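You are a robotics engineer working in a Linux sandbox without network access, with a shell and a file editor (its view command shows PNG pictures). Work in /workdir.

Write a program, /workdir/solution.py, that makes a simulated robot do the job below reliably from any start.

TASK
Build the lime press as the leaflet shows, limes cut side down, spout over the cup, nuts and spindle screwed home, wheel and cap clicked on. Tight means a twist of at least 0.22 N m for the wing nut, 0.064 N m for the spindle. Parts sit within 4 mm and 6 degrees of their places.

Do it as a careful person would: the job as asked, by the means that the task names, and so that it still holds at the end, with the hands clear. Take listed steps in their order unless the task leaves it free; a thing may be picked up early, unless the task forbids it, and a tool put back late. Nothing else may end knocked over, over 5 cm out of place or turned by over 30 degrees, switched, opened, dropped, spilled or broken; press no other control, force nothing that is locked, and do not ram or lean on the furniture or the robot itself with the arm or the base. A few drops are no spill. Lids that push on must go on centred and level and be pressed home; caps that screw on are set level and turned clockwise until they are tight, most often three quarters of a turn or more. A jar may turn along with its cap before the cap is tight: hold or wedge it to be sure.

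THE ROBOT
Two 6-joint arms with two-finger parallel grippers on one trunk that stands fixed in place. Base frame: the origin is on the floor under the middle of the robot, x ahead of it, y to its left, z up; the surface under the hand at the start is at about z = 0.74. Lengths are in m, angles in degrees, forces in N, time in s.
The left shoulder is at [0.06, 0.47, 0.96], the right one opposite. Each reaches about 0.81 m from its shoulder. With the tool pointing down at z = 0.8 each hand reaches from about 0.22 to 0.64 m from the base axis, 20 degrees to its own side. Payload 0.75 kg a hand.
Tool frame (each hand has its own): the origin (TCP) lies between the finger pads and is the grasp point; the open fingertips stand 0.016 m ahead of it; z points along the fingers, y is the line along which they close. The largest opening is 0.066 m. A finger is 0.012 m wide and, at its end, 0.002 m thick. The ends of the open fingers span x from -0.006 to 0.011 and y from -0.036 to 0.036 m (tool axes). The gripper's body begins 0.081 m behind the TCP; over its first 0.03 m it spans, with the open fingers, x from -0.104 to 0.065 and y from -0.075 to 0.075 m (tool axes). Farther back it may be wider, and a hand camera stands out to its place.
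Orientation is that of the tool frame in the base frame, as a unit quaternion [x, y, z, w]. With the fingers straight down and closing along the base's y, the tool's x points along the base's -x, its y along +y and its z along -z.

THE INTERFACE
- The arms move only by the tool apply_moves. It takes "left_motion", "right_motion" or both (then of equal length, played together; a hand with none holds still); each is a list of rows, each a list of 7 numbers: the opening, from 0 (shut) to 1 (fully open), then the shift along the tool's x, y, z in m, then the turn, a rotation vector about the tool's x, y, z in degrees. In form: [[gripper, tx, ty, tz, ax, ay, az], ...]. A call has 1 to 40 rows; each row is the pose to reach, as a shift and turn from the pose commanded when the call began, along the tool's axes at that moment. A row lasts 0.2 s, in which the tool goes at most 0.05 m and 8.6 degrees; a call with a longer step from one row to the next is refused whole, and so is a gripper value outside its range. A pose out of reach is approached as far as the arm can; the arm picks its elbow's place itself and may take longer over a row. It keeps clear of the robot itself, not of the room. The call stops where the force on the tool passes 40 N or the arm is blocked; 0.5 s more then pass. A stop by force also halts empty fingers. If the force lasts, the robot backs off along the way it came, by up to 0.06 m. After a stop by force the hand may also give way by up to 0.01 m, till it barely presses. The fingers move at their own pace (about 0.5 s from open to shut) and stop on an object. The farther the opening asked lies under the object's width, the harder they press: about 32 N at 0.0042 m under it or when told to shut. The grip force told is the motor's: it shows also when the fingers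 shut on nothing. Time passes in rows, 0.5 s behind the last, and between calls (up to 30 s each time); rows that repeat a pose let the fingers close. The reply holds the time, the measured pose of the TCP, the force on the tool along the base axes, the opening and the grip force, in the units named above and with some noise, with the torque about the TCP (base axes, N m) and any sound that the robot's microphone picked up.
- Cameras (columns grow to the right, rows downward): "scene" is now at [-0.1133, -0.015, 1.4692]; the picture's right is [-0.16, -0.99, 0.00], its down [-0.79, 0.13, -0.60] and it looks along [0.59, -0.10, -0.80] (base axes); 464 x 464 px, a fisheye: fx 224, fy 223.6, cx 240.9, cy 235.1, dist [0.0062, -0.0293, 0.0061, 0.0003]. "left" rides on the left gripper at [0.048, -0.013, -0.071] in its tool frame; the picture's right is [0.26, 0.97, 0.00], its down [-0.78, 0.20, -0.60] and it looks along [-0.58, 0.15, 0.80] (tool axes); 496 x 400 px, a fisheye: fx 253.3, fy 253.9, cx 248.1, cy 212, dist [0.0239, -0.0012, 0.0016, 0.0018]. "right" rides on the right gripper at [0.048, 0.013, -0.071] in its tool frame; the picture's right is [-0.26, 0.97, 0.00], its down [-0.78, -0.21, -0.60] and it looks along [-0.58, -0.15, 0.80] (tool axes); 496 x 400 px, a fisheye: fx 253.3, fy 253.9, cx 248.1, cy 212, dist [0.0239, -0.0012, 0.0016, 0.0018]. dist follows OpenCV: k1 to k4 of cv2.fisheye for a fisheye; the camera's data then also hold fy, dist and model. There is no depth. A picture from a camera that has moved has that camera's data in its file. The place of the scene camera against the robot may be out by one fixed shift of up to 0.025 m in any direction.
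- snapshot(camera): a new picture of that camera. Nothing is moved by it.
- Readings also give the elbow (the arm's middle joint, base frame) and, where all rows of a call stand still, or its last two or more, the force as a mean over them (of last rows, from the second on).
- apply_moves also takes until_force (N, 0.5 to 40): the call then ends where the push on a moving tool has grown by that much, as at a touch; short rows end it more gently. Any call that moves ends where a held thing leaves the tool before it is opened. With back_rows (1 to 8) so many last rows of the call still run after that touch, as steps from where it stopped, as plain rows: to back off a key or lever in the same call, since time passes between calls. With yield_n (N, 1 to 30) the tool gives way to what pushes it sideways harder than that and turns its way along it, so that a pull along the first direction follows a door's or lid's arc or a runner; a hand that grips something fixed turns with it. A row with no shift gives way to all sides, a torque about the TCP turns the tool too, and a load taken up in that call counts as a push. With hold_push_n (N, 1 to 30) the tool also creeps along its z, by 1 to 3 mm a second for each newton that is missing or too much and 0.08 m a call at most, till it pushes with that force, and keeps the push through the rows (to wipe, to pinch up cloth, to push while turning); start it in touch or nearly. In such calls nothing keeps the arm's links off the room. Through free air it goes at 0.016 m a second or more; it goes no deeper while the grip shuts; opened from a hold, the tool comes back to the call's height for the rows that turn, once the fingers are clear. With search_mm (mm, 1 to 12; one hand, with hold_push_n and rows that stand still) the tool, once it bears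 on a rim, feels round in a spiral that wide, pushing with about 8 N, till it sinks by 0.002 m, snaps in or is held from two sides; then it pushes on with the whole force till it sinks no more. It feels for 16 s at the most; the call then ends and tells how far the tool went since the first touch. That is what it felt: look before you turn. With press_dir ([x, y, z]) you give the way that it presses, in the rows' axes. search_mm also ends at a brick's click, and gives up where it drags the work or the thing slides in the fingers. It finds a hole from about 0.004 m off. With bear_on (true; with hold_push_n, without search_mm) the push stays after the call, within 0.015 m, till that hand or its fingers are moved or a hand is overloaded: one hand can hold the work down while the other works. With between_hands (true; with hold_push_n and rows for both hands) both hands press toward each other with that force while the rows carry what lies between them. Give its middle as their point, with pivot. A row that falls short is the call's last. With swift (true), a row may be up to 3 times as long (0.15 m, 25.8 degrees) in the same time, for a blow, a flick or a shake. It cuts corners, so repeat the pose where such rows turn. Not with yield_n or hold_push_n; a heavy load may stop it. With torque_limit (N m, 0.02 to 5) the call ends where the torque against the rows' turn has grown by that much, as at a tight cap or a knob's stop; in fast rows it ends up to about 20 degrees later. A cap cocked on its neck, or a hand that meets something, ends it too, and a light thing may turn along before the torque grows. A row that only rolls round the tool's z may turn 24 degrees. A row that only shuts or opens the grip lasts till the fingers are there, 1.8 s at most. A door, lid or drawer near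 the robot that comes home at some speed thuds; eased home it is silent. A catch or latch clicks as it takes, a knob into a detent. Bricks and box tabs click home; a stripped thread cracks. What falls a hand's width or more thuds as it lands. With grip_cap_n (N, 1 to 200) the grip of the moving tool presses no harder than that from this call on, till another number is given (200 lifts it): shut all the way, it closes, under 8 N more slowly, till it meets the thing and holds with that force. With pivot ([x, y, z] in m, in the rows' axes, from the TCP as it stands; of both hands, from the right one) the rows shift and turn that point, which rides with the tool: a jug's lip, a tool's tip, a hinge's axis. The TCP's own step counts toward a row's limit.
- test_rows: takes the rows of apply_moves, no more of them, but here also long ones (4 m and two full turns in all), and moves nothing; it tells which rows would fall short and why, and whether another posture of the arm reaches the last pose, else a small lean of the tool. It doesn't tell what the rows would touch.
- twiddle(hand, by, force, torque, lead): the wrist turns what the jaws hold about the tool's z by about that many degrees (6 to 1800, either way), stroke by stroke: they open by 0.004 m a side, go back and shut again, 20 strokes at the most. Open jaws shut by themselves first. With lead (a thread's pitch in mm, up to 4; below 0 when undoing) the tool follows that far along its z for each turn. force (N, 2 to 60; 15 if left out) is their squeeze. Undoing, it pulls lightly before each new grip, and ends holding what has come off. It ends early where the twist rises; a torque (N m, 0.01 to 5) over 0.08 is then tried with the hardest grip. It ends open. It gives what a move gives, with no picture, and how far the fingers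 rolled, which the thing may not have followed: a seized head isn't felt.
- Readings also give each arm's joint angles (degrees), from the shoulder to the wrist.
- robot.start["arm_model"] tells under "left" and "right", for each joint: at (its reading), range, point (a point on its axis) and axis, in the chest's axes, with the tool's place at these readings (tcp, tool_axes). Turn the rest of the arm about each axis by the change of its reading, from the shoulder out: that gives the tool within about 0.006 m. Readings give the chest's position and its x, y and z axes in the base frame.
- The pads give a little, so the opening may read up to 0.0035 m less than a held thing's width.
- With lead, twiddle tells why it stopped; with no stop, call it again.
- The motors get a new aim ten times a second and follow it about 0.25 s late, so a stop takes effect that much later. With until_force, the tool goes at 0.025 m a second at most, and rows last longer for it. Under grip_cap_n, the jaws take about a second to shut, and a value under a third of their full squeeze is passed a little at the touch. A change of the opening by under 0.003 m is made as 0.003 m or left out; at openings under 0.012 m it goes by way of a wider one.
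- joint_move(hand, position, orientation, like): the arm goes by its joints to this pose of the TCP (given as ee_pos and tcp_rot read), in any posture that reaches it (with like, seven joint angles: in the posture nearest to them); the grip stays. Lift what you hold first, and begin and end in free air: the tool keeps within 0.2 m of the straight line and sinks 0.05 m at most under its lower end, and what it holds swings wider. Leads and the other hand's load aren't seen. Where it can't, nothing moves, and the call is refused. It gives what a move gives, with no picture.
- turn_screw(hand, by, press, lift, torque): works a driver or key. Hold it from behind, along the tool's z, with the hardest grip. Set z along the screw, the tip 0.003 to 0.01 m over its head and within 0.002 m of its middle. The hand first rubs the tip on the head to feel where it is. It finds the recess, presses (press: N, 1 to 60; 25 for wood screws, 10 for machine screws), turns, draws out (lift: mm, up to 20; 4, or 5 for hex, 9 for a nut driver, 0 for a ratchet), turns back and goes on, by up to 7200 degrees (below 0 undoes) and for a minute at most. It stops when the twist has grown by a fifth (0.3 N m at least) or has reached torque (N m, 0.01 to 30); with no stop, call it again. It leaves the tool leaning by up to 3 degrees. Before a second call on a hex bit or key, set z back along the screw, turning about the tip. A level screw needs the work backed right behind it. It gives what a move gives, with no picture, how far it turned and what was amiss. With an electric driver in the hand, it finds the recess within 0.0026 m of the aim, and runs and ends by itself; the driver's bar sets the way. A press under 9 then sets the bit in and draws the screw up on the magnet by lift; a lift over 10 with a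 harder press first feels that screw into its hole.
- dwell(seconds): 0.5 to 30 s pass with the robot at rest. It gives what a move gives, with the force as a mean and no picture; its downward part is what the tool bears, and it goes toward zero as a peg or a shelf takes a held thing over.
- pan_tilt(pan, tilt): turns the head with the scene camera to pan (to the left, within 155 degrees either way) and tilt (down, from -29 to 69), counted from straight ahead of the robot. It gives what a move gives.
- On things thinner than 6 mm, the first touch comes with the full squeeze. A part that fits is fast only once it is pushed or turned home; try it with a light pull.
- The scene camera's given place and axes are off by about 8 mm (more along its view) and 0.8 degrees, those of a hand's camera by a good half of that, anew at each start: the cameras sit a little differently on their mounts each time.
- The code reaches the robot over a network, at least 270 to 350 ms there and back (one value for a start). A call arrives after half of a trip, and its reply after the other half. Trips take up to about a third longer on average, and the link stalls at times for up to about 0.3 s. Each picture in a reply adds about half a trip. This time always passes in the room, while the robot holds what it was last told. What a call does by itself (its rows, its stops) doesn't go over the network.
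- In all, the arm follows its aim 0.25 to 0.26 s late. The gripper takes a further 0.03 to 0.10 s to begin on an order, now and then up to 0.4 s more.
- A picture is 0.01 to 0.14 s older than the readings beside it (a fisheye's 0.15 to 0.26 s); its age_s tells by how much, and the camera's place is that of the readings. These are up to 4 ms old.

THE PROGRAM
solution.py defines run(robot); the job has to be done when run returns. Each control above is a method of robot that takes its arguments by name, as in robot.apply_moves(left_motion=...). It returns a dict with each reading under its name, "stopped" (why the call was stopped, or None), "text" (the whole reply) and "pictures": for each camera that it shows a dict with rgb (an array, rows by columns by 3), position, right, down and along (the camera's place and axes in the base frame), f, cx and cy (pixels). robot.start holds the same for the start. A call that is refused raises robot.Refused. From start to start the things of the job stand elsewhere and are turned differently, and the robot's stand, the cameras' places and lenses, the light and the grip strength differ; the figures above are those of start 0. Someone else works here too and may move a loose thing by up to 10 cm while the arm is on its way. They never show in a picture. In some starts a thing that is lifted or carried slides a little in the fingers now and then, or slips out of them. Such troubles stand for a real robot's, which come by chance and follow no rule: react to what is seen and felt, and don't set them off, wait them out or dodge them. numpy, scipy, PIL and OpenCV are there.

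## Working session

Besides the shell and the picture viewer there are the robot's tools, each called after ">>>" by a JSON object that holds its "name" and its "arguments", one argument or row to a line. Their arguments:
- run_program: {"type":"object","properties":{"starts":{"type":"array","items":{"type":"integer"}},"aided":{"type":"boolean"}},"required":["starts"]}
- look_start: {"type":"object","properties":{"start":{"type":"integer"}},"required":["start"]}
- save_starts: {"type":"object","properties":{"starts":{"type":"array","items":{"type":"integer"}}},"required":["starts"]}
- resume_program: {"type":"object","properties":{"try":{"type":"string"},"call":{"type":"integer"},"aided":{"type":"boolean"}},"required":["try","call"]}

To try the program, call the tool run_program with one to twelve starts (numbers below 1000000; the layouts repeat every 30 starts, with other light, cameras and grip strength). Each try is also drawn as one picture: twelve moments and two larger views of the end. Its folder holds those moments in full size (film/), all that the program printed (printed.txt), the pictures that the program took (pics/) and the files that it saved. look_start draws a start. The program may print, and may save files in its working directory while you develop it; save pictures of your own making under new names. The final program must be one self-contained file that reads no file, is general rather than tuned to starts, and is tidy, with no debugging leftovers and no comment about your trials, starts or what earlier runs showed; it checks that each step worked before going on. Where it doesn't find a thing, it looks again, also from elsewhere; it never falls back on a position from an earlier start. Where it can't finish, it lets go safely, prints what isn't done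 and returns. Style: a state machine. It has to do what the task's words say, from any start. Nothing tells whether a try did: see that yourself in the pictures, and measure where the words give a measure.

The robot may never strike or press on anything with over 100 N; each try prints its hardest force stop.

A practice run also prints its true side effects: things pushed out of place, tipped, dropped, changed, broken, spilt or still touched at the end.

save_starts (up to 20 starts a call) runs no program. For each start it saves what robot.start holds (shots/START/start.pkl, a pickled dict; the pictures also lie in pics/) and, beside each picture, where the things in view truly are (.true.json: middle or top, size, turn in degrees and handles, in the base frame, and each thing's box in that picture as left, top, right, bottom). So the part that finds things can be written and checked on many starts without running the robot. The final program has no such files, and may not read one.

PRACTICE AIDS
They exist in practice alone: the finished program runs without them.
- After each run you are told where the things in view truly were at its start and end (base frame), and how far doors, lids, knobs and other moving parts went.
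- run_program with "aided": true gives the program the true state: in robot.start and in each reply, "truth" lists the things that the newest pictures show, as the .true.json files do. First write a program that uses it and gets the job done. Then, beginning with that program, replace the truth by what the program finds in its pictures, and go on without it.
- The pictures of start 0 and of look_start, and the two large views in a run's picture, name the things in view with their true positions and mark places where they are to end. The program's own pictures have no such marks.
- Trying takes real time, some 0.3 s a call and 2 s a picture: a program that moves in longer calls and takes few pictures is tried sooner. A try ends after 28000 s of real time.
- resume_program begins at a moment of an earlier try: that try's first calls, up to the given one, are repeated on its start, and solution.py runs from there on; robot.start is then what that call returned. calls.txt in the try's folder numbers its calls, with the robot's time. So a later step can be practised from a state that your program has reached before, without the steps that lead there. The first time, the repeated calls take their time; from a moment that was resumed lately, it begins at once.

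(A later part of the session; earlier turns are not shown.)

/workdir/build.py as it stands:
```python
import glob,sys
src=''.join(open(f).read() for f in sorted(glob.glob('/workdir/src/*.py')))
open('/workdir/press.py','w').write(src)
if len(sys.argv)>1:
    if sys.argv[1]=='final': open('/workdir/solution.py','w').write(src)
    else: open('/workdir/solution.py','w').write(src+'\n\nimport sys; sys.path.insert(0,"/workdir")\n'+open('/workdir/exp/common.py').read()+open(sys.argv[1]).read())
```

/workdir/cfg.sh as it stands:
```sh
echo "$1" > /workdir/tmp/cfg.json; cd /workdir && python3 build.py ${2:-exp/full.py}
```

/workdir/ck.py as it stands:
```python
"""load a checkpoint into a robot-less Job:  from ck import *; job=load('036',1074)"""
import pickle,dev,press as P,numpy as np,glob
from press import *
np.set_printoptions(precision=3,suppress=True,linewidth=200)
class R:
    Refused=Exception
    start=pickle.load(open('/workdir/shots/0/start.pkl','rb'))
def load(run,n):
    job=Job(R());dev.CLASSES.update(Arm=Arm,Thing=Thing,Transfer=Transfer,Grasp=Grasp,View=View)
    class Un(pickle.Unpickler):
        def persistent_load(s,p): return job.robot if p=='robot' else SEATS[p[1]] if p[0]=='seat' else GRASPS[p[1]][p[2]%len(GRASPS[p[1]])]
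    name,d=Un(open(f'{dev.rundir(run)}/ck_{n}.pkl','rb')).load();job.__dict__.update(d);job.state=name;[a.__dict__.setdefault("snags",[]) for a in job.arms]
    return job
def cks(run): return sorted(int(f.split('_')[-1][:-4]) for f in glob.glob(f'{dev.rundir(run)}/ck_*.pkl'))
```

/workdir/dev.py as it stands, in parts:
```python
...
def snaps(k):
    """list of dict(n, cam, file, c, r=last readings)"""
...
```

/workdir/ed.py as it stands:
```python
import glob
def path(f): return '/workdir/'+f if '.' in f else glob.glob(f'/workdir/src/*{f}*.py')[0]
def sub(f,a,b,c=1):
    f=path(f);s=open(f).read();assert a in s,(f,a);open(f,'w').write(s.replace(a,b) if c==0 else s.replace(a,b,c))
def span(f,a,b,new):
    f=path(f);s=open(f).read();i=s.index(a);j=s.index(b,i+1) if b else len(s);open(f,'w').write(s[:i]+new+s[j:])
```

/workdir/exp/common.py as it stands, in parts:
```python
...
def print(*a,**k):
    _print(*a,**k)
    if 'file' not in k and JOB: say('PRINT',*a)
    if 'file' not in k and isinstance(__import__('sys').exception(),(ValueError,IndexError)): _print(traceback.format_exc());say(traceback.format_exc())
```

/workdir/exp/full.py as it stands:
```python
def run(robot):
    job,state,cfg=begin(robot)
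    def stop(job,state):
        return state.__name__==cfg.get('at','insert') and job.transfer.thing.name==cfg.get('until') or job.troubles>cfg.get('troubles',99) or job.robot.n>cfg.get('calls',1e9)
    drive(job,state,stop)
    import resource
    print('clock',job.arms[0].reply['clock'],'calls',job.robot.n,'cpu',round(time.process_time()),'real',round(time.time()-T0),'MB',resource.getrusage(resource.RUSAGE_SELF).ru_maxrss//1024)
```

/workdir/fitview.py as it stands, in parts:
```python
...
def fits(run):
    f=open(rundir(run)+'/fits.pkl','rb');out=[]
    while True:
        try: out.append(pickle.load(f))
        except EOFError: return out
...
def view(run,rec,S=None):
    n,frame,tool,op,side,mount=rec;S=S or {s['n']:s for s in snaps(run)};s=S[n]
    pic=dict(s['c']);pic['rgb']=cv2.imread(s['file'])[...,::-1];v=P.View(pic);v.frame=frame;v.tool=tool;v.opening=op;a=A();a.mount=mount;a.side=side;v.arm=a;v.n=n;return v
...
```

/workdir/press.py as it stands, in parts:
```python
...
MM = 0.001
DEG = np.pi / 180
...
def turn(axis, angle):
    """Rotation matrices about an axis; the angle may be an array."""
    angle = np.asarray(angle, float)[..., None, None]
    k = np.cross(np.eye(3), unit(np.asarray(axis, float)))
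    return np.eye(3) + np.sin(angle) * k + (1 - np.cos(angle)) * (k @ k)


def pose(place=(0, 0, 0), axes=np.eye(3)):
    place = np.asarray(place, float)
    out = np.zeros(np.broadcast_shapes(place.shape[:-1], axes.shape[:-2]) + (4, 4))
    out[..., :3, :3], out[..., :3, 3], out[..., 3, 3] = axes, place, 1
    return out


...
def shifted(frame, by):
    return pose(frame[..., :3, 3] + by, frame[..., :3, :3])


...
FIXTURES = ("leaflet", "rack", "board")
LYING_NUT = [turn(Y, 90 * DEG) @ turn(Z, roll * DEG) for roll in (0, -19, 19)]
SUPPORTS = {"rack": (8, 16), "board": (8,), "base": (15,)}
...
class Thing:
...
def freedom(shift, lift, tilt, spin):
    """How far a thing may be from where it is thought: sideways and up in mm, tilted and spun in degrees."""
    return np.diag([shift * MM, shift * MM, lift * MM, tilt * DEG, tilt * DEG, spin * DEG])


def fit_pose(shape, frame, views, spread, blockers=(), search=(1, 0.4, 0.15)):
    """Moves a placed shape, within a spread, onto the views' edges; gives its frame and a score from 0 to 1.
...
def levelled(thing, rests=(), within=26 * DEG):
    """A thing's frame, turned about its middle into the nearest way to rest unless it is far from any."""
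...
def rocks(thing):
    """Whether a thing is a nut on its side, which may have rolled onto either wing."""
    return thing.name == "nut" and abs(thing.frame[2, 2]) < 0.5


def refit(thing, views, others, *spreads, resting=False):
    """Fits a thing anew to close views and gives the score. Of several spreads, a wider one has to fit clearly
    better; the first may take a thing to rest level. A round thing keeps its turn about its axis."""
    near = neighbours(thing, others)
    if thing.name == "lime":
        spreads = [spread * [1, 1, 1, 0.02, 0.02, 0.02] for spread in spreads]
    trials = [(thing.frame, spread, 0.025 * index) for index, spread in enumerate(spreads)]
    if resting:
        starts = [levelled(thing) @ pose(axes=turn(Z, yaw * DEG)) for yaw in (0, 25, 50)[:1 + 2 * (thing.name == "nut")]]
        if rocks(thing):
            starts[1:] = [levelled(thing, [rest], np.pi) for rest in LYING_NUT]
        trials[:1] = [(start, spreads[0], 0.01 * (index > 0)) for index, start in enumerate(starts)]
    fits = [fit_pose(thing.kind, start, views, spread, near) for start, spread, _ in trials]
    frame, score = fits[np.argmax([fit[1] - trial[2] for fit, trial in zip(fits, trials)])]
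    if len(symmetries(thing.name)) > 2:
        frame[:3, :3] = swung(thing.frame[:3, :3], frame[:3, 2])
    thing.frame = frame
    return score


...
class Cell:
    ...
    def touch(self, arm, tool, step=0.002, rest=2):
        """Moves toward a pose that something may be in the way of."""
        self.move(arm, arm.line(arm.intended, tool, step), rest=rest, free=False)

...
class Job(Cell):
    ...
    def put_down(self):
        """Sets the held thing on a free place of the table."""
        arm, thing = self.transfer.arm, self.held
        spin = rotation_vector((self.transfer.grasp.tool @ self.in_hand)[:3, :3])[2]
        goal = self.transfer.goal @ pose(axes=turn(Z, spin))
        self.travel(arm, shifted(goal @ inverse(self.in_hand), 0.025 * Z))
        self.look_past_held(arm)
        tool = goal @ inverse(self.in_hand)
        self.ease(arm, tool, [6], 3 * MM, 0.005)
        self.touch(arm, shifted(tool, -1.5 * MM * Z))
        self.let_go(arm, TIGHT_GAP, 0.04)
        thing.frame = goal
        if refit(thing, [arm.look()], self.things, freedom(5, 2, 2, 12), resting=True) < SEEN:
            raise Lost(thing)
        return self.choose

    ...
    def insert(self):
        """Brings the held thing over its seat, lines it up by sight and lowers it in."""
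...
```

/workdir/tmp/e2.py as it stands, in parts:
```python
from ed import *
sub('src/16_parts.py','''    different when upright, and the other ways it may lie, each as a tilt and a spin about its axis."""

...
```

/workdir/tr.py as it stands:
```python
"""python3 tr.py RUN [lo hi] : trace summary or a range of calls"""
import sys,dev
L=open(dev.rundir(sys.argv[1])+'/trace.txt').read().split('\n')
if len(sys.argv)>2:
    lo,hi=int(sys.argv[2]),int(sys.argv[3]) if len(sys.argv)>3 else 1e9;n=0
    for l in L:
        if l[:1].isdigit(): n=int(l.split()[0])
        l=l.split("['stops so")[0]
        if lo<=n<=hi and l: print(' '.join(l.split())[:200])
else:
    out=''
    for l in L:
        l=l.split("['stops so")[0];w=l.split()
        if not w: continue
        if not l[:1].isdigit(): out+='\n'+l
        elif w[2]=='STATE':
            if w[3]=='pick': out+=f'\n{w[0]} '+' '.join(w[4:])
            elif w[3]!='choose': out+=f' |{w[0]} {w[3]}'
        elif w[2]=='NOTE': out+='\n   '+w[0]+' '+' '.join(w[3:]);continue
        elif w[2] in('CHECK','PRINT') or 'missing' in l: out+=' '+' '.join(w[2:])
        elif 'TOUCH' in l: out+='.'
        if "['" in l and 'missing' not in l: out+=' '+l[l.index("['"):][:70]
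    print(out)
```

View /workdir/tmp/b.png

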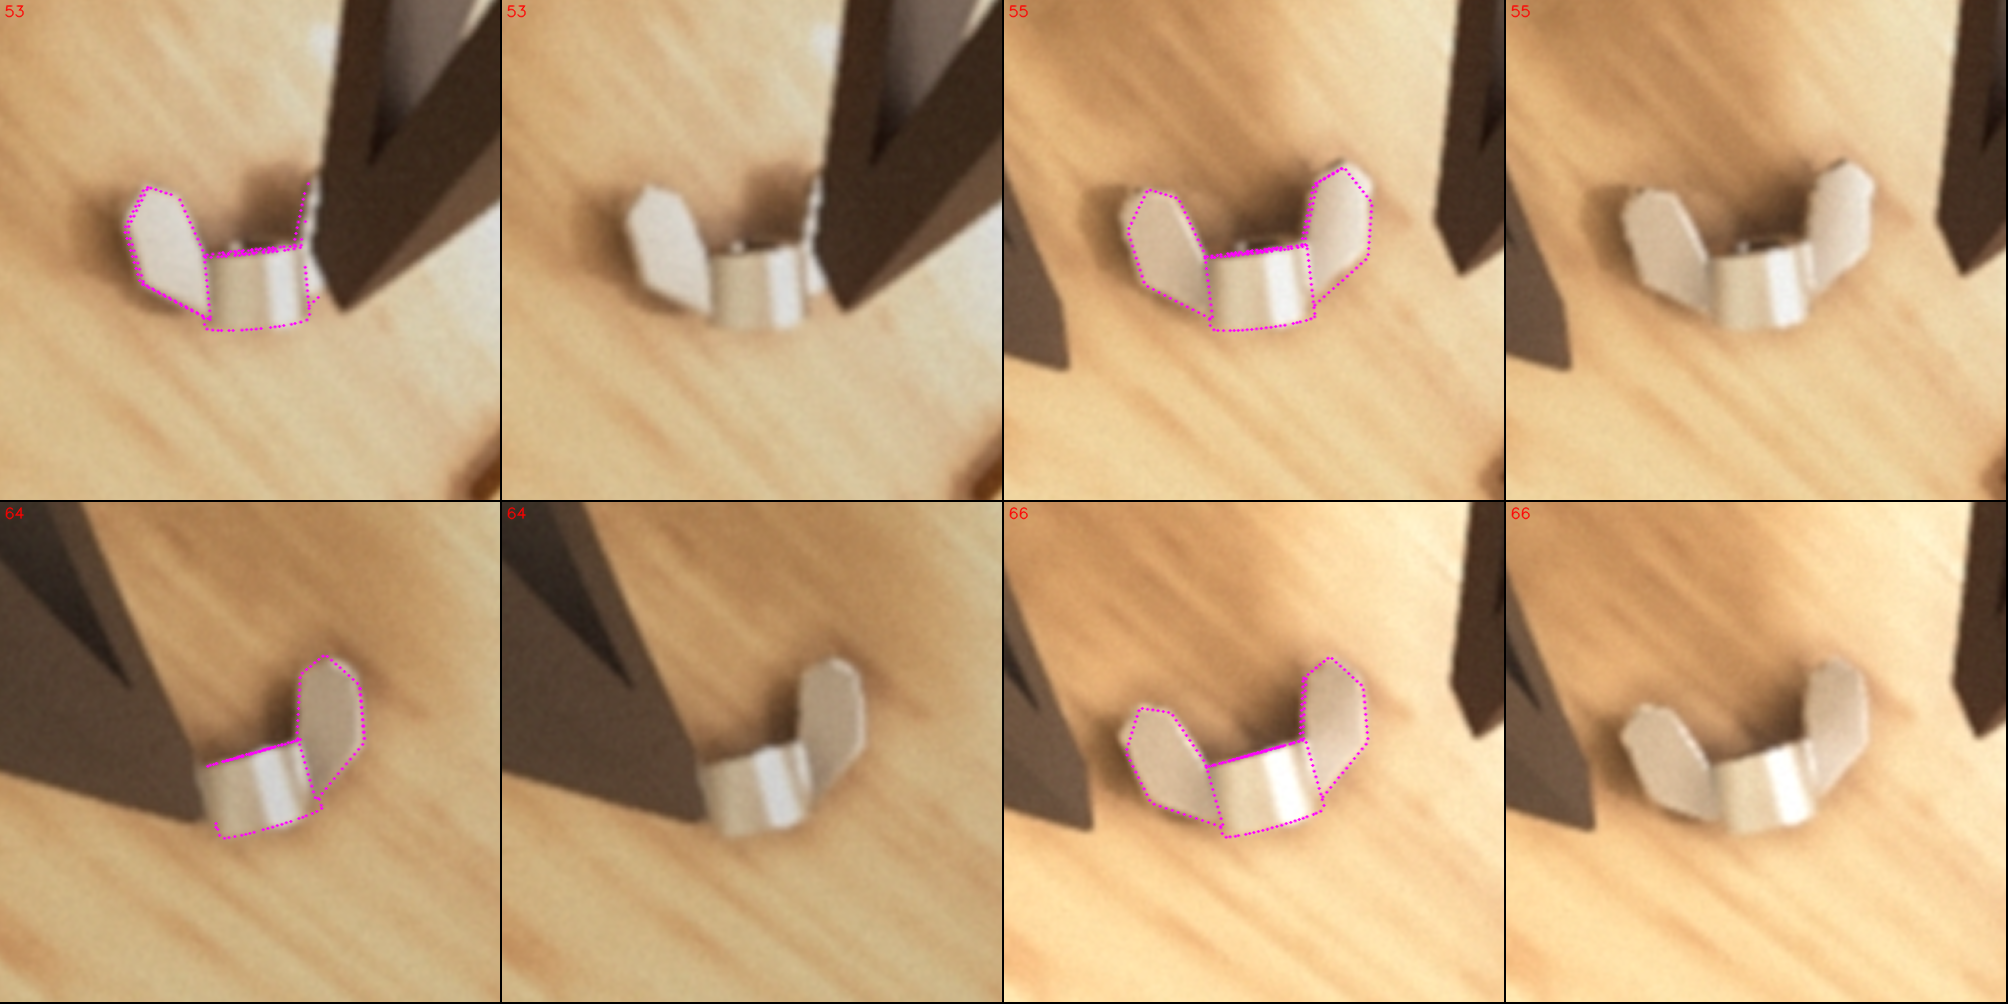

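```bash
cd /workdir && sed -n 125,300p src/60_plan.py
```

```text
# ---------------------------------------------------------------- planning transfers

FINGER_GAP, TIGHT_GAP, RELEASE_GAP = 7 * MM, 3.5 * MM, 2 * MM
BRUSHING = np.array([2, 4, 6]) * MM


def opening_for(grasp, gap=FINGER_GAP):
    return min(grasp.width + 2 * gap, FULL_OPENING)


def posture_cost(arm, tools, rise):
    """How awkward it is for an arm to come down by a height onto tool poses; it shuns those where it was blocked."""
    q, above_q = arm.solve(tools), arm.solve(shifted(tools, rise * Z))
    margin = np.minimum(joint_margin(q), joint_margin(above_q)) / DEG
    lean = angle_between(tools[..., :3, 2], -Z) / DEG
    cost = (np.maximum(20 - margin, 0) / 10) ** 2 + (lean / 40) ** 2 + (q[..., 3] / 1.5) ** 2 + (q[..., 5] / 4) ** 2
    for snag in arm.snags:
        near = np.maximum(1 - length(tools[..., :3, 3] - snag[:3, 3]) / 0.15, 0)
        cost = cost + near * (4 + 6 * np.maximum(1 - angle_between(tools[..., :3, 2], snag[:3, 2]) / (35 * DEG), 0))
    return q, np.where(margin > 2, cost, np.inf)


def grasp_costs(arm, name, frames, terrain, gap=TIGHT_GAP, rise=0.04, along=np.zeros(3)):
    """For each frame of a part and each grasp, the least cost over the part's symmetries, and that symmetry.
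    Fingers that close along a given direction cost less."""
    grasps = GRASPS[name]
    tools = frames[:, None, None] @ symmetries(name)[:, None] @ np.array([grasp.tool for grasp in grasps])
    costs = np.full(tools.shape[:3], np.inf)
    slant = np.abs(tools[..., 2, 1])
    most_slant = np.where(np.arange(len(frames)) == 0, 0.75, 0.33 if name == "nut" else 0.1)
    usable = (tools[..., 2, 2] < -0.45) & (slant < most_slant[:, None, None])
    for index, grasp in enumerate(grasps):
        chosen = usable[:, :, index]
        q, cost = posture_cost(arm, tools[:, :, index][chosen], rise)
        able = np.isfinite(cost)
        room = terrain.room(arm, q[able], hand_points(opening_for(grasp, gap)))
        cost[able] += np.where(room < 0, np.inf, 16 / (room + 2.0))
        costs[:, :, index][chosen] = cost + grasp.cost + (slant[:, :, index][chosen] / 0.3) ** 2
    costs -= 15 * (tools[..., :3, 1] @ along) ** 2
    return costs.min(1), costs.argmin(1)


def within_reach(name, frames, arms, terrain):
    """For each frame of a part, whether an arm can take it from there."""
    return np.any([np.isfinite(grasp_costs(arm, name, frames, terrain)[0]).any(1) for arm in arms], 0)


def can_take(thing, arms, terrain):
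    return within_reach(thing.name, thing.frame[None], arms, terrain)[0]


def terrain_in_turn(name, site, things, arms):
    """The fixtures, and the press on a site as far as it is built when the last part of a name has its turn."""
    press = [Thing("base", site)]
    last = max(index for index, seat in enumerate(SEATS) if seat.name == name)
    press += [Thing(seat.name, seat.on(press[0])) for seat in SEATS[:last]]
    return Terrain([thing for thing in things if thing.name in FIXTURES], arms, press)


def ways_down(thing):
    """How a thing can be put down: the spindle doesn't stand, and a nut on its side keeps to its roll."""
    if thing.name == "nut":
        return [np.eye(3), min(LYING_NUT, key=lambda rest: abs(rest[2, :2].prod() - thing.frame[2, :2].prod()))]
    return thing.kind.rests[thing.name == "spindle":]


def staging_frames(thing, arms, taken, area):
    """Ways to put a thing down for a while: where both arms reach, near the building arm, and near the thing."""
    kind, taken = thing.kind, taken.copy()
    (x0, x1), (y0, y1) = map_cells(area)
    taken[:x0] = taken[x1:] = taken[:, :y0] = taken[:, y1:] = True
    free = cv2.distanceTransform((~taken).astype(np.uint8), cv2.DIST_L2, 3) * MM
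    spots = np.array(list(itertools.product(*[np.arange(low, high, 0.02) for low, high in area.T])))
    shapes = []
    for rest in ways_down(thing):
        sweep = 2 * np.pi / (len(symmetries(thing.name)) if rest[2, 2] > 0.99 else 1)
        shapes += [kind.resting(turn(Z, yaw) @ rest, np.zeros(2))
                   for yaw in np.arange(0, sweep - DEG, min(sweep / 12, 30 * DEG) if sweep > 1 else 1)]
    shapes, shifts = np.array(shapes), np.column_stack([spots, np.zeros(len(spots))])
    outlines = carry(shapes, kind.points[::len(kind.points) // 120 + 1])
    spare = np.array([free[map_cells(outline + shifts[:, None])].min(1) for outline in outlines])
    roomiest = np.where(spare.max(0) > 0.013, np.minimum(spare.max(0), 0.04), -np.inf)
    reach = np.array([length(spots - arm.shoulder[:2]) for arm in arms])
    away, chosen = length(spots - thing.middle[:2]), set()
    for rank, count in ((reach.max(0), 7), (np.abs(reach[0] - 0.42) + 0.3 * away, 4),
                        (away + np.maximum(reach.min(0) - 0.5, 0), 3)):
        rank = rank - 1.5 * roomiest
        for _ in range(count):
            chosen.add(index := rank.argmin())
            rank[length(spots - spots[index]) < 0.03] += 1
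    frames = [shifted(shape, shifts[index]) for index in chosen for shape in shapes[spare[:, index] > 0.013]]
    return np.array(frames).reshape(-1, 4, 4)


@dataclass
class Transfer:
    """One arm takes a thing by a grasp and puts it down; the turns pick among the thing's symmetries."""
    arm: Arm
    thing: Thing
    seat: Seat = None
    grasp: Grasp = None
    start_turn: np.ndarray = field(default_factory=pose)
    end_turn: np.ndarray = field(default_factory=pose)
    goal: np.ndarray = None


def plan_transfer(thing, seat, base, arms, terrain, staging, mishaps, at_once=True):
    """The first of the cheapest transfers that bring a thing to its seat, by way of staging frames if need be.
    Where nothing else will do, the back of a finger may brush what stands beside the thing."""
    name, grasps, turns = thing.name, GRASPS[thing.name], symmetries(thing.name)
    frames = np.concatenate([thing.frame[None], staging])
    seating = np.array([grasp.seating for grasp in grasps])
    goal = seat.on(base)
    last, last_turn = grasp_costs(arms[0], name, shifted(goal, Z * seat.release * MM)[None], terrain, RELEASE_GAP,
                                  (25 + seat.entry - seat.release) * MM)
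    last = last[0] + seating if at_once else seating
    costs, best_turns = zip(*[grasp_costs(arm, name, frames, terrain) for arm in arms])
    for arm, cost, best_turn in zip(arms, costs, best_turns):
        for overlap in BRUSHING:
            shut = np.isinf(cost[0])
            brushing, brushing_turn = grasp_costs(arm, name, frames[:1], terrain, TIGHT_GAP - overlap)
            cost[0, shut], best_turn[0, shut] = brushing[0, shut] + 20 + 3 * overlap / MM, brushing_turn[0, shut]
        cost += [3 * mishaps[arm, grasp] for grasp in grasps]
    direct = costs[0] + last
    remaining = direct.min(1)
    moves = np.array([(cost[:, None] + cost).min(-1) for cost in costs]) + 5
    moves += 2 * length(frames[:, None, :3, 3] - frames[:, :3, 3])
    moves[:, :, 0] = np.inf
    for _ in range(2):
        remaining = np.minimum(remaining, (moves + remaining).min((0, 2)))
    first = moves[:, 0] + remaining
    if at_once and direct[0].min() <= first.min() and np.isfinite(direct[0].min()):
        g = direct[0].argmin()
        return Transfer(arms[0], thing, seat, grasps[g], turns[best_turns[0][0, g]], turns[last_turn[0, g]])
    if not np.isfinite(first.min()):
        raise Lost(thing, "can't be brought to its place as it seems to lie")
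    a, f = np.unravel_index(first.argmin(), first.shape)
    g = (costs[a][0] + costs[a][f]).argmin()
    start_turn, goal = turns[best_turns[a][0, g]], frames[f] @ turns[best_turns[a][f, g]]
    return Transfer(arms[a], thing, None, grasps[g], start_turn, goal=goal)


def plan_put_down(transfer, terrain, frames):
    """The transfer that sets a thing, held as it is, on the handiest of some frames."""
    arm, name = transfer.arm, transfer.thing.name
    costs, turns = (table[:, GRASPS[name].index(transfer.grasp)] for table in grasp_costs(arm, name, frames, terrain))
    best = (costs + 10 * length(frames[:, :3, 3] - arm.tool[:3, 3])).argmin()
    if not np.isfinite(costs[best]):
        raise Failed(f"there is no place to put the {name} down")
    return replace(transfer, seat=None, goal=frames[best] @ symmetries(name)[turns[best]])


# ---------------------------------------------------------------- planning where the base stands

ROD_HOLD = 168


def base_awkwardness(frames, arm):
    """How far the building arm is from easy reach of a base; infinite where it can't work on it."""
    spots = carry(frames, np.array([(0, 0, 0), (0, -POST_SPAN, 0), (0, POST_SPAN, 0), (CUP_AHEAD, 0, 0)]) * MM)
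    reach = length(spots[..., :2] - arm.shoulder[:2])
    spare = np.minimum(np.array([0.515, 0.53, 0.53, 0.57]) - reach, reach - 0.27).min(-1)
    return np.where(spare > 0, (np.maximum(0.05 - spare, 0) / 0.02) ** 2, np.inf)


def slide(start, end, count=12):
    """Frames of the base on its way over the table."""
    share = np.linspace(0, 1, count)
    spin = wrap(bearing(end[:3, 0]) - bearing(start[:3, 0]))
    return pose(start[:3, 3] + share[:, None] * (end - start)[:3, 3], turn(Z, share * spin) @ start[:3, :3])


def swept(frames, points):
    """Which points the base's plate passes over on its way, with a margin that grows along it."""
```

```bash
cd /workdir && cat /tmp/t22.py; cat exp/nut.py; grep -n "def judge" -A48 src/50_find.py
```

```text
import sys; sys.path.insert(0,'/tmp')
from t21 import *
import fitview as fv
for run,job in jobs():
    line=run;F=[f for f in fv.fits(run) if f['name']=='nut' and not f['held'] and len(f['views'])==2]
    for nut in job.named('nut'):
        if not rocks(nut): line+=' | up';continue
        fs=[f for f in F if length(carry(f['frame'],nut.kind.middle)-nut.middle)<.008][:1]
        roll=lambda fr: round(np.degrees(np.arctan(-fr[2,1]/fr[2,0])))
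        terr=job.terrain(nut);line+=f' | {nut.middle[:2].round(2)} {roll(nut.frame):3d} {roll(fs[0]["frame"]) if fs else "?":3}';f=nut.frame
        for rest in LYING_NUT:
            nut.frame=f;nut.frame=levelled(nut,[rest],np.pi);settle(nut,job.things);best=[]
            for arm in job.arms:
                c=grasp_costs(arm,'nut',nut.frame[None],terr)[0][0];g=GRASPS['nut'][c.argmin()]
                best.append((c.min(),f'{arm.side[0]}w{g.width/MM:.0f}:{c.min():.0f}/{np.isfinite(c).sum()}'))
            line+=' '+(min(best)[1] if np.isfinite(min(best)[0]) else 'NONE').ljust(10)
    print(line,flush=True)
def run(robot):
    job,state,cfg=begin(robot);rng=np.random.default_rng(1);count=[0]
    def choose():
        job.transfer=None
        if job.suspect is not None: return job.review
        if job.leads and 'nut' in job.missing(): return job.search
        count[0]+=1;nuts=job.named('nut');seat=next(s for s in SEATS if s.name=='nut')
        lying=[n for n in nuts if rocks(n)]
        if lying and count[0]<60:
            try: return job.plan(lying[0],seat,job.terrain(lying[0]))
            except Failed as e: say('PLANFAIL',e)
        nut=[n for n in nuts if not rocks(n)][rng.integers(len(nuts)-len(lying))];settle(nut,job.things);terrain=job.terrain(nut)
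        st=staging_frames(nut,job.arms,terrain.maps[0]>0,job.area);st=st[st[:,2,2]<.5];st=st[rng.permutation(len(st))[:25]]
        frames=np.concatenate([nut.frame[None],st]);G=GRASPS['nut'];T=symmetries('nut');best=[]
        for arm in job.arms:
            c,t=grasp_costs(arm,'nut',frames,terrain);tot=c[0]+c[1:]+[0 if g.width>.0385 else 9 for g in G];f,g=np.unravel_index(tot.argmin(),tot.shape)
            best.append((tot[f,g]+rng.random()*3,Transfer(arm,nut,None,G[g],T[t[0,g]],goal=frames[f+1]@T[t[f+1,g]])))
        job.transfer=min(best,key=lambda b:b[0])[1];return job.pick
    job.choose=choose
    drive(job,state,lambda job,state: state.__name__=='choose' and job.robot.n>cfg.get('calls',300) or job.troubles>12)
    print('clock',job.arms[0].reply['clock'],'calls',job.robot.n,'cpu',round(time.process_time()),'real',round(time.time()-T0))
145:def judge(thing, views, others, spread=None):
146-    """Fits a thing to the views that show it best and tells how well its edges and colour agree."""
147-    near = [other for other in others if other is not thing
148-            and (other.name == "base" or length(other.middle - thing.middle) < 0.2)]
149-    good = best_views(views, thing, near)
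150-    if spread is None:
151-        spread = freedom(6, 8, 14, 14) if thing.kind.small else freedom(8, 2, 1, 4)
152-    thing.frame, score = fit_pose(thing.kind, thing.frame, good, spread, near)
153-    return score * min(1.0, (0.3 if thing.kind.small else 0.7) + 4 * colour_agreement(thing, good, near))
154-
155-
156-def explore(thing, views, others):
157-    """Tries a small thing in every way that it may lie at its place, keeps the best and gives its score."""
158-    near = [other for other in others if other is not thing and length(other.middle - thing.middle) < 0.15]
159-    good, kind, options = best_views(views, thing, near, 3), thing.kind, []
160-    for rest in kind.rests:
161-        sweep = kind.sweep if rest[2, 2] > 0.99 else 2 * np.pi
162-        for yaw in np.arange(0, sweep + DEG, 20 * DEG):
163-            frame = kind.resting(turn(Z, yaw) @ rest, thing.middle, support_under(thing, others))
164-            probe = Probe(kind, frame, good, near, 70)
165-            if len(probe.slope) > 12:
166-                step, merit = probe.best_move(freedom(0.45 * kind.radius / MM, 5, 10, 11), 3000)
167-                options.append((merit, Thing(thing.name, probe.moved(step))))
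168-    rivals = [thing] + [option for _, option in sorted(options, key=lambda pair: -pair[0])[:4]]
169-    scores = [judge(rival, views, [other for other in others if other is not thing]) for rival in rivals]
170-    thing.frame = rivals[np.argmax(scores)].frame
171-    return max(scores)
172-
173-
174-def sightings(name, count, views, known, chart_at, edge):
175-    """Fitted things of a kind beside the known ones, with their scores."""
176-    kind, found = KINDS[name], []
177-    for rest in kind.rests:
178-        levels = [kind.level] if rest[2, 2] > 0.99 else [8 * MM, 18 * MM]
179-        guesses, tried = [guess for level in levels for guess in chart_at(level).guesses(kind, rest)], []
180-        for _, frame in sorted(guesses, key=lambda guess: -guess[0]):
181-            thing = Thing(name, frame)
182-            if any(length(thing.middle - spot) < 9 * MM for spot in tried) or any(overlaps(thing, o) for o in known):
183-                continue
184-            support = support_under(thing, known)
185-            if thing.middle[0] < edge - 5 * MM and support == TABLE and name not in FIXTURES:
186-                continue
187-            tried.append(thing.middle)
188-            thing.frame = shifted(frame, Z * (support - TABLE))
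189-            thing.score = judge(thing, views, known)
190-            found.append(thing)
191-            if len(tried) >= count + (2 if kind.radius > 0.1 else 5):
192-                break
193-    found.sort(key=lambda thing: -thing.score)
```

```bash
cd /workdir && python3 - <<'E'
from ed import *
sub('16_parts','LYING_NUT = [turn(Y, 90 * DEG) @ turn(Z, roll * DEG) for roll in (0, -19, 19)]','LYING_NUT = [turn(Y, tilt * DEG) @ turn(Z, roll * DEG) for tilt, roll in ((90, 0), (90, -19), (90, 19), (120, 0))]')
sub('70_cell','''    """Whether a thing is a nut on its side, which may have rolled onto either wing."""
    return thing.name == "nut" and abs(thing.frame[2, 2]) < 0.5''','''    """Whether a thing is a nut on its side, which may have rolled onto either wing or tipped onto both."""
    return thing.name == "nut" and abs(thing.frame[2, 2]) < 0.7''')
sub('70_cell','''        starts = [levelled(thing) @ pose(axes=turn(Z, yaw * DEG)) for yaw in (0, 25, 50)[:1 + 2 * (thing.name == "nut")]]
        if rocks(thing):
            starts[1:] = [levelled(thing, [rest], np.pi) for rest in LYING_NUT]
''','''        starts = [levelled(thing)]
        if rocks(thing):
            starts += [levelled(thing, [rest], np.pi) for rest in LYING_NUT]
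        elif thing.name == "nut":
            starts += [starts[0] @ pose(axes=turn(Z, yaw * DEG)) for yaw in (25, 50)]
''')
E
python3 build.py; cat /tmp/t21.py; timeout 500 python3 /tmp/t22.py
```

```text
import sys; sys.path.insert(0,'/workdir')
from ck import *
import glob,re,time
def first_nut(run):
    for l in open(dev.rundir(run)+'/trace.txt'):
        w=l.split()
        if len(w)>5 and w[2]=='STATE' and w[3]=='pick' and w[5]=='nut' and int(w[0])>300: return int(w[0])
def jobs():
    seen=set()
    for d in sorted(glob.glob('/workdir/runs/04[1-4]_start*'))[::-1]:
        run=d.split('/')[-1].replace('_start','.');k=int(run.split('.')[1])%30;n=first_nut(run)
        if k in seen or not n: continue
        seen.add(k);yield run,load(run,n)
if __name__=='__main__':
  for run,job in jobs():
    line=run
    for nut in job.named('nut'):
        if not rocks(nut): line+=' | up';continue
        terr=job.terrain(nut);line+=' |';f=nut.frame
        for rest in LYING_NUT:
            nut.frame=f;nut.frame=levelled(nut,[rest],np.pi);settle(nut,job.things);best=[]
            for arm in job.arms:
                c=grasp_costs(arm,'nut',nut.frame[None],terr)[0][0];g=GRASPS['nut'][c.argmin()]
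                best.append((c.min(),f'{arm.side[0]}w{g.width/MM:.0f}:{c.min():.0f}/{np.isfinite(c).sum()}'))
            line+=' '+(min(best)[1] if np.isfinite(min(best)[0]) else 'NONE').ljust(10)
    print(line,flush=True)
044.88 | [ 0.58 -0.51]   0   0 rw39:1/92  rw11:4/42  rw11:2/33  rw39:1/42  | [ 0.74 -0.35]   0   0 rw39:5/21  rw39:6/18  rw34:7/13  NONE      
044.85 | up | [ 0.42 -0.52]   0   0 rw39:1/106 rw11:2/28  rw11:2/27  rw39:5/22 
044.80 | [ 0.35 -0.14]   0   0 rw39:1/100 rw11:2/25  rw11:2/30  rw39:5/19  | [ 0.75 -0.32]   0   0 rw10:4/11  rw10:7/1   NONE       rw11:11/2 
044.79 | [ 0.2  -0.22]   0 -19 rw10:3/28  rw10:5/12  rw10:4/6   rw11:6/8   | [ 0.3  -0.29]   0   0 rw39:1/52  rw11:3/20  rw11:2/21  rw39:1/16 
044.78 | [ 0.59 -0.33]   0 -19 rw10:4/5   rw11:5/15  rw10:4/12  rw11:8/6   | [ 0.74 -0.38]   0   0 rw39:4/19  rw34:9/5   rw38:13/4  NONE      
044.76 | [ 0.34 -0.4 ]   0   0 rw39:1/82  rw11:2/29  rw11:2/26  rw39:5/23  | [0.58 0.04]   0   0 rw38:8/1   NONE       NONE       NONE      
044.68 | [ 0.34 -0.26]   0   0 rw11:2/66  rw11:2/22  rw11:2/25  rw11:5/18  | up
044.63 | [ 0.3 -0.2]   0 ?   rw39:1/90  rw11:2/33  rw11:2/53  rw39:1/31  | [ 0.68 -0.12]   0   0 rw39:5/6   rw38:14/2  rw38:14/2  NONE      
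044.60 | [ 0.51 -0.25]   0  19 rw39:1/97  rw11:2/29  rw11:2/34  rw39:1/14  | [ 0.37 -0.45]   0   0 rw39:1/100 rw10:4/28  rw11:2/37  rw39:1/22 
044.57 | [ 0.26 -0.  ]   0   0 lw39:1/26  rw11:2/10  lw11:2/10  lw39:5/7   | [ 0.55 -0.23]   0  19 rw39:2/87  rw10:4/25  rw11:2/23  rw11:5/13 
043.56 | [ 0.5  -0.43]   0   1 rw39:1/84  rw11:2/26  rw11:2/26  rw39:5/20  | [ 0.48 -0.5 ]   0   0 rw39:1/94  rw11:2/35  rw11:2/32  rw39:5/14 
043.53 | [ 0.55 -0.48]   0   0 rw39:1/93  rw11:2/28  rw11:2/29  rw39:5/18  | [ 0.26 -0.19]   0   0 rw39:2/61  rw11:2/20  rw11:2/19  rw11:6/13 
043.52 | [ 0.6  -0.35]   0 -19 rw39:2/73  rw11:5/15  rw11:2/19  rw39:5/16  | [ 0.37 -0.42]   0   0 rw39:1/94  rw11:2/33  rw11:2/47  rw39:1/48 
043.51 | [ 0.54 -0.11]   0  19 rw39:2/38  rw11:2/51  rw11:5/13  rw39:4/35  | [ 0.49 -0.41]   0   0 rw39:1/86  rw11:2/22  rw11:2/26  rw39:1/24 
043.45 | [ 0.55 -0.4 ]   0   0 rw39:1/92  rw11:3/28  rw11:2/29  rw39:1/21  | [ 0.55 -0.16]   0 -18 rw39:1/70  rw11:2/20  rw11:3/20  rw39:5/16 
043.43 | [ 0.45 -0.18]   0 -19 rw11:4/27  rw11:5/16  rw11:4/19  rw11:10/8  | [ 0.35 -0.43]   0   0 rw39:1/96  rw11:2/36  rw11:2/29  rw39:1/22 
043.42 | [ 0.23 -0.27]   0   0 rw11:2/20  rw11:2/11  rw11:5/12  rw11:9/4   | [ 0.6  -0.32]   0   0 rw11:2/16  rw11:2/12  rw11:2/10  rw11:6/6  
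042.41 | [ 0.39 -0.41]   0   0 rw39:1/100 rw10:4/19  rw11:2/27  rw39:5/20  | [ 0.58 -0.03]   0   0 rw39:3/21  rw38:12/4  rw34:8/7   NONE      
042.39 | [ 0.22 -0.14]   0   0 rw39:1/48  rw10:4/11  rw10:4/8   rw39:5/14  | [ 0.36 -0.18]   0   4 rw39:1/101 rw11:2/29  rw11:2/36  rw39:2/19 
042.37 | [ 0.37 -0.5 ]   0   0 rw39:1/100 rw10:4/19  rw11:2/27  rw39:5/20  | [ 0.52 -0.42]   0   4 rw39:1/103 rw11:2/34  rw11:2/32  rw39:1/16 
042.36 | [0.26 0.01]   0   0 rw39:1/41  lw11:5/3   rw11:2/15  lw39:5/4   | [ 0.62 -0.38]   0   0 rw39:1/47  rw11:5/12  rw11:2/16  rw39:5/11 
042.35 | [ 0.58 -0.36]   0   0 rw39:1/65  rw11:2/21  rw11:2/24  rw39:1/18  | [ 0.24 -0.29]   0   0 rw39:2/29  rw11:6/9   rw11:9/11  rw39:1/9  
042.34 | [ 0.45 -0.47]   0   0 rw39:1/76  rw10:4/22  rw11:3/18  rw39:5/18  | [ 0.3 -0.2]   0   0 rw39:1/67  rw11:2/25  rw11:2/21  rw39:5/16 
042.32 | [ 0.34 -0.08]   0   0 rw39:1/83  rw11:3/30  rw11:2/33  rw39:1/22  | [ 0.28 -0.11]   0   0 rw39:1/61  rw11:3/19  rw11:2/23  rw39:1/12 
042.31 | [ 0.44 -0.33]   0  -1 rw39:1/69  rw11:4/16  rw11:4/21  rw39:5/11  | [ 0.31 -0.26]   0   0 rw39:1/79  rw11:4/22  rw11:2/46  rw39:1/28 
```

```bash
cd /workdir && cat > /tmp/t28.py <<'E'
import sys; sys.path.insert(0,'/workdir')
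from ck import *
import fitview as fv, dev
def cls(fr):
    if fr[2,2]>.8: return 'U'
    return f"{np.degrees(np.arccos(fr[2,2])):.0f}/{np.degrees(np.arctan(-fr[2,1]/fr[2,0])):+.0f}"
for run in sys.argv[1:]:
    S={s['n']:s for s in dev.snaps(run)};out=[]
    for f in fv.fits(run):
        if f['name']!='nut' or f['held'] or f['frame'][2,2]>.8: continue
        views=[fv.view(run,r,S) for r in f['views']]
        for v in views: v.load=[]
        t=Thing('nut',f['frame'].copy());sp=[freedom(3,2.5,.5,8),freedom(4,4,6,8)]
        sc=[fit_pose(t.kind,levelled(t,[r],np.pi),views,sp[0],[])[1] for r in LYING_NUT]
        s=refit(t,views,[],*sp,resting=True)
        if np.argmax(sc)==3 or sc[3]>max(sc)-.03: print(run,[r[0] for r in f['views']],cls(f['frame']),'->',cls(t.frame),f'{s:.2f}',np.round(sc,2),flush=True)
E
(timeout 560 python3 /tmp/t28.py 045.57 045.63 045.79 > /tmp/o1 2>&1 &) ; timeout 560 python3 /tmp/t28.py 045.60 045.88 045.78; sleep 5; cat /tmp/o1
```

```text
045.60 [45] 90/-0 -> 90/-0 0.04 [0.04 0.05 0.03 0.04]
045.60 [45, 47] 90/-0 -> 90/-0 0.04 [0.04 0.04 0.04 0.04]
045.60 [139] 90/-0 -> 120/-0 0.40 [0.27 0.26 0.25 0.4 ]
045.60 [141] 99/-4 -> 100/-6 0.39 [0.24 0.26 0.24 0.35]
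045.60 [141, 143] 102/-5 -> 102/-5 0.39 [0.25 0.27 0.25 0.33]
045.60 [152] 90/-0 -> 120/+0 0.38 [0.18 0.13 0.17 0.38]
045.60 [152, 154] 90/+0 -> 120/+0 0.40 [0.22 0.18 0.19 0.4 ]
045.88 [200] 90/-0 -> 120/+0 0.32 [0.21 0.15 0.15 0.32]
045.88 [236] 118/-1 -> 119/-1 0.37 [0.18 0.16 0.15 0.32]
045.88 [236, 238] 118/-1 -> 119/-1 0.34 [0.17 0.15 0.15 0.3 ]
045.88 [290] 90/-0 -> 120/+0 0.37 [0.16 0.17 0.16 0.37]
045.57 [116] 90/-0 -> 120/+0 0.35 [0.16 0.16 0.12 0.35]
045.57 [123] 95/-1 -> 120/-0 0.33 [0.17 0.15 0.13 0.33]
045.57 [123, 125] 98/-1 -> 120/-0 0.35 [0.18 0.14 0.17 0.35]
045.57 [132, 134] 90/+19 -> 120/+0 0.31 [0.13 0.18 0.2  0.31]
045.57 [145] 90/-0 -> 120/+0 0.34 [0.22 0.2  0.18 0.34]
045.57 [145, 147] 90/+0 -> 120/+0 0.35 [0.19 0.18 0.17 0.35]
045.57 [159, 161] 92/+19 -> 90/+19 0.20 [0.13 0.19 0.2  0.2 ]
045.57 [164] 95/+14 -> 120/+0 0.30 [0.16 0.19 0.17 0.3 ]
045.57 [164, 166] 90/-19 -> 120/+0 0.34 [0.22 0.21 0.17 0.34]
045.57 [169] 90/-19 -> 120/-0 0.30 [0.14 0.21 0.17 0.3 ]
045.57 [169, 171] 90/+19 -> 120/+0 0.29 [0.12 0.17 0.19 0.29]
045.57 [178] 97/-0 -> 120/-0 0.33 [0.15 0.13 0.14 0.33]
045.57 [178, 180] 90/+0 -> 120/-0 0.31 [0.16 0.15 0.15 0.31]
045.57 [187] 97/+1 -> 120/+0 0.35 [0.16 0.17 0.15 0.35]
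045.57 [187, 189] 90/+0 -> 120/+0 0.35 [0.18 0.17 0.15 0.35]
045.57 [200] 90/+19 -> 90/+19 0.19 [0.19 0.15 0.19 0.17]
045.57 [200, 202] 90/-0 -> 120/-0 0.40 [0.19 0.14 0.19 0.4 ]
045.57 [209, 211] 90/+19 -> 87/+20 0.21 [0.11 0.18 0.16 0.19]
045.57 [214] 90/+15 -> 120/+0 0.30 [0.21 0.21 0.21 0.3 ]
045.57 [214, 216] 90/+0 -> 120/+0 0.34 [0.2  0.19 0.17 0.34]
045.57 [219] 97/-1 -> 120/-0 0.34 [0.18 0.14 0.14 0.34]
045.57 [219, 221] 102/+1 -> 120/+0 0.32 [0.16 0.16 0.15 0.32]
045.63 [188] 90/+0 -> 120/-0 0.19 [0.15 0.14 0.15 0.19]
045.63 [196] 95/-1 -> 120/-0 0.38 [0.21 0.21 0.23 0.38]
045.63 [196, 198] 96/-1 -> 120/-0 0.39 [0.23 0.17 0.21 0.39]
045.79 [286] 90/+0 -> 120/+0 0.40 [0.27 0.15 0.22 0.4 ]
045.79 [288] 99/-1 -> 120/-0 0.35 [0.31 0.25 0.21 0.35]
045.79 [288, 290] 90/-0 -> 120/+0 0.37 [0.28 0.24 0.22 0.37]
```

```bash
cd /workdir && python3 - <<'E'
from ed import *
sub('80_job','''        self.touch(arm, shifted(tool, -1.5 * MM * Z))
''','''        self.touch(arm, shifted(tool, (1.5 if rocks(thing) else -1.5) * MM * Z))
''')
E
awk 'length>120' src/*; bash cfg.sh '{"troubles":6,"resume":["042.40",440],"state":"choose","set":{"suspect":null}}'; python3 mock.py | tail; python3 tr.py mock | tail -30 | cut -c1-200
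```

```text
the press is built; the cap may not be quite home
clock 1023.8500000000042 calls 970 cpu 52 real 51 MB 314

440 right crossbar stage w30 lean0. |450 put_down.
457 left crossbar seat w30 lean0. |467 insert.. |478 check CHECK crossbar [0. 0. 0.] [ 0.2 -0.2 -0. ] True
482 right washer stage w21 lean0. |492 put_down.
499 left washer seat w21 lean10. |509 insert.. |520 check CHECK washer [-0. -0. 0.] [-0.2 0.2 -0. ] True
524 right washer stage w21 lean0. |534 put_down.
541 left washer seat w21 lean10. |551 insert.. |562 check CHECK washer [-0. -0. 0.] [-0.2 0.1 -0. ] True
566 right nut stage w34 lean119. |576 put_down.
583 left nut stage w39 lean55. |593 put_down.
601 right nut stage w39 lean46. |611 put_down.
618 left nut seat w17 lean0. |628 insert...... |642 screw |660 check CHECK nut [-0. -0. 0.] [ -0.3 0.1 -63.2] True
665 left nut seat w17 lean0. |674 insert...... |687 screw |712 check CHECK nut [0. 0. 0.] [ 0.3 -0. -85.4] True |717 centre
721 right spindle stage w28 lean70. |731 put_down.
738 left spindle seat w28 lean40. |748 insert............. |768 regrip. |778 screw |787 check CHECK spindle [0.2 0.1 0. ] [ 0.2 -0.1 -34.4] True
792 right wheel stage w56 lean0. |802 put_down.
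809 left wheel seat w56 lean0. |819 insert.. |828 click |831 check CHECK wheel [-0. -0. 0.] [-0.2 0.2 -0. ] True
835 right cap stage w18 lean0. |845 put_down.
852 left cap seat w18 lean0. |862 insert.. |871 click.. |877 press..... |888 check CHECK cap [-0. -0. 0.] [-0.2 0.2 -0. ] False
892 left cap seat w18 lean0. |901 insert.. |910 click.. |916 press..... |927 check CHECK cap [-0. -0. 0.] [-0.2 0.2 -0. ] False
931 left cap seat w18 lean0. |940 insert.. |949 click.. |955 press.... |965 check CHECK cap [-0. -0. 0.] [-0.2 0.2 -0. ] True |969 finish |970 report PRINT the press is built the cap may not be quite 
```

```bash
cd /workdir && bash cfg.sh '{"troubles":14}' && cat tmp/cfg.json && rm -rf tmp/src_046 && cp -r src tmp/src_046 && df -h /workdir | tail -1 && free -m | head -2
```

```text
{"troubles":14}
/dev/vda        252G  5.7G   76G   7% /
               total        used        free      shared  buff/cache   available
Mem:            3984         402        3365          13         480        3582
```

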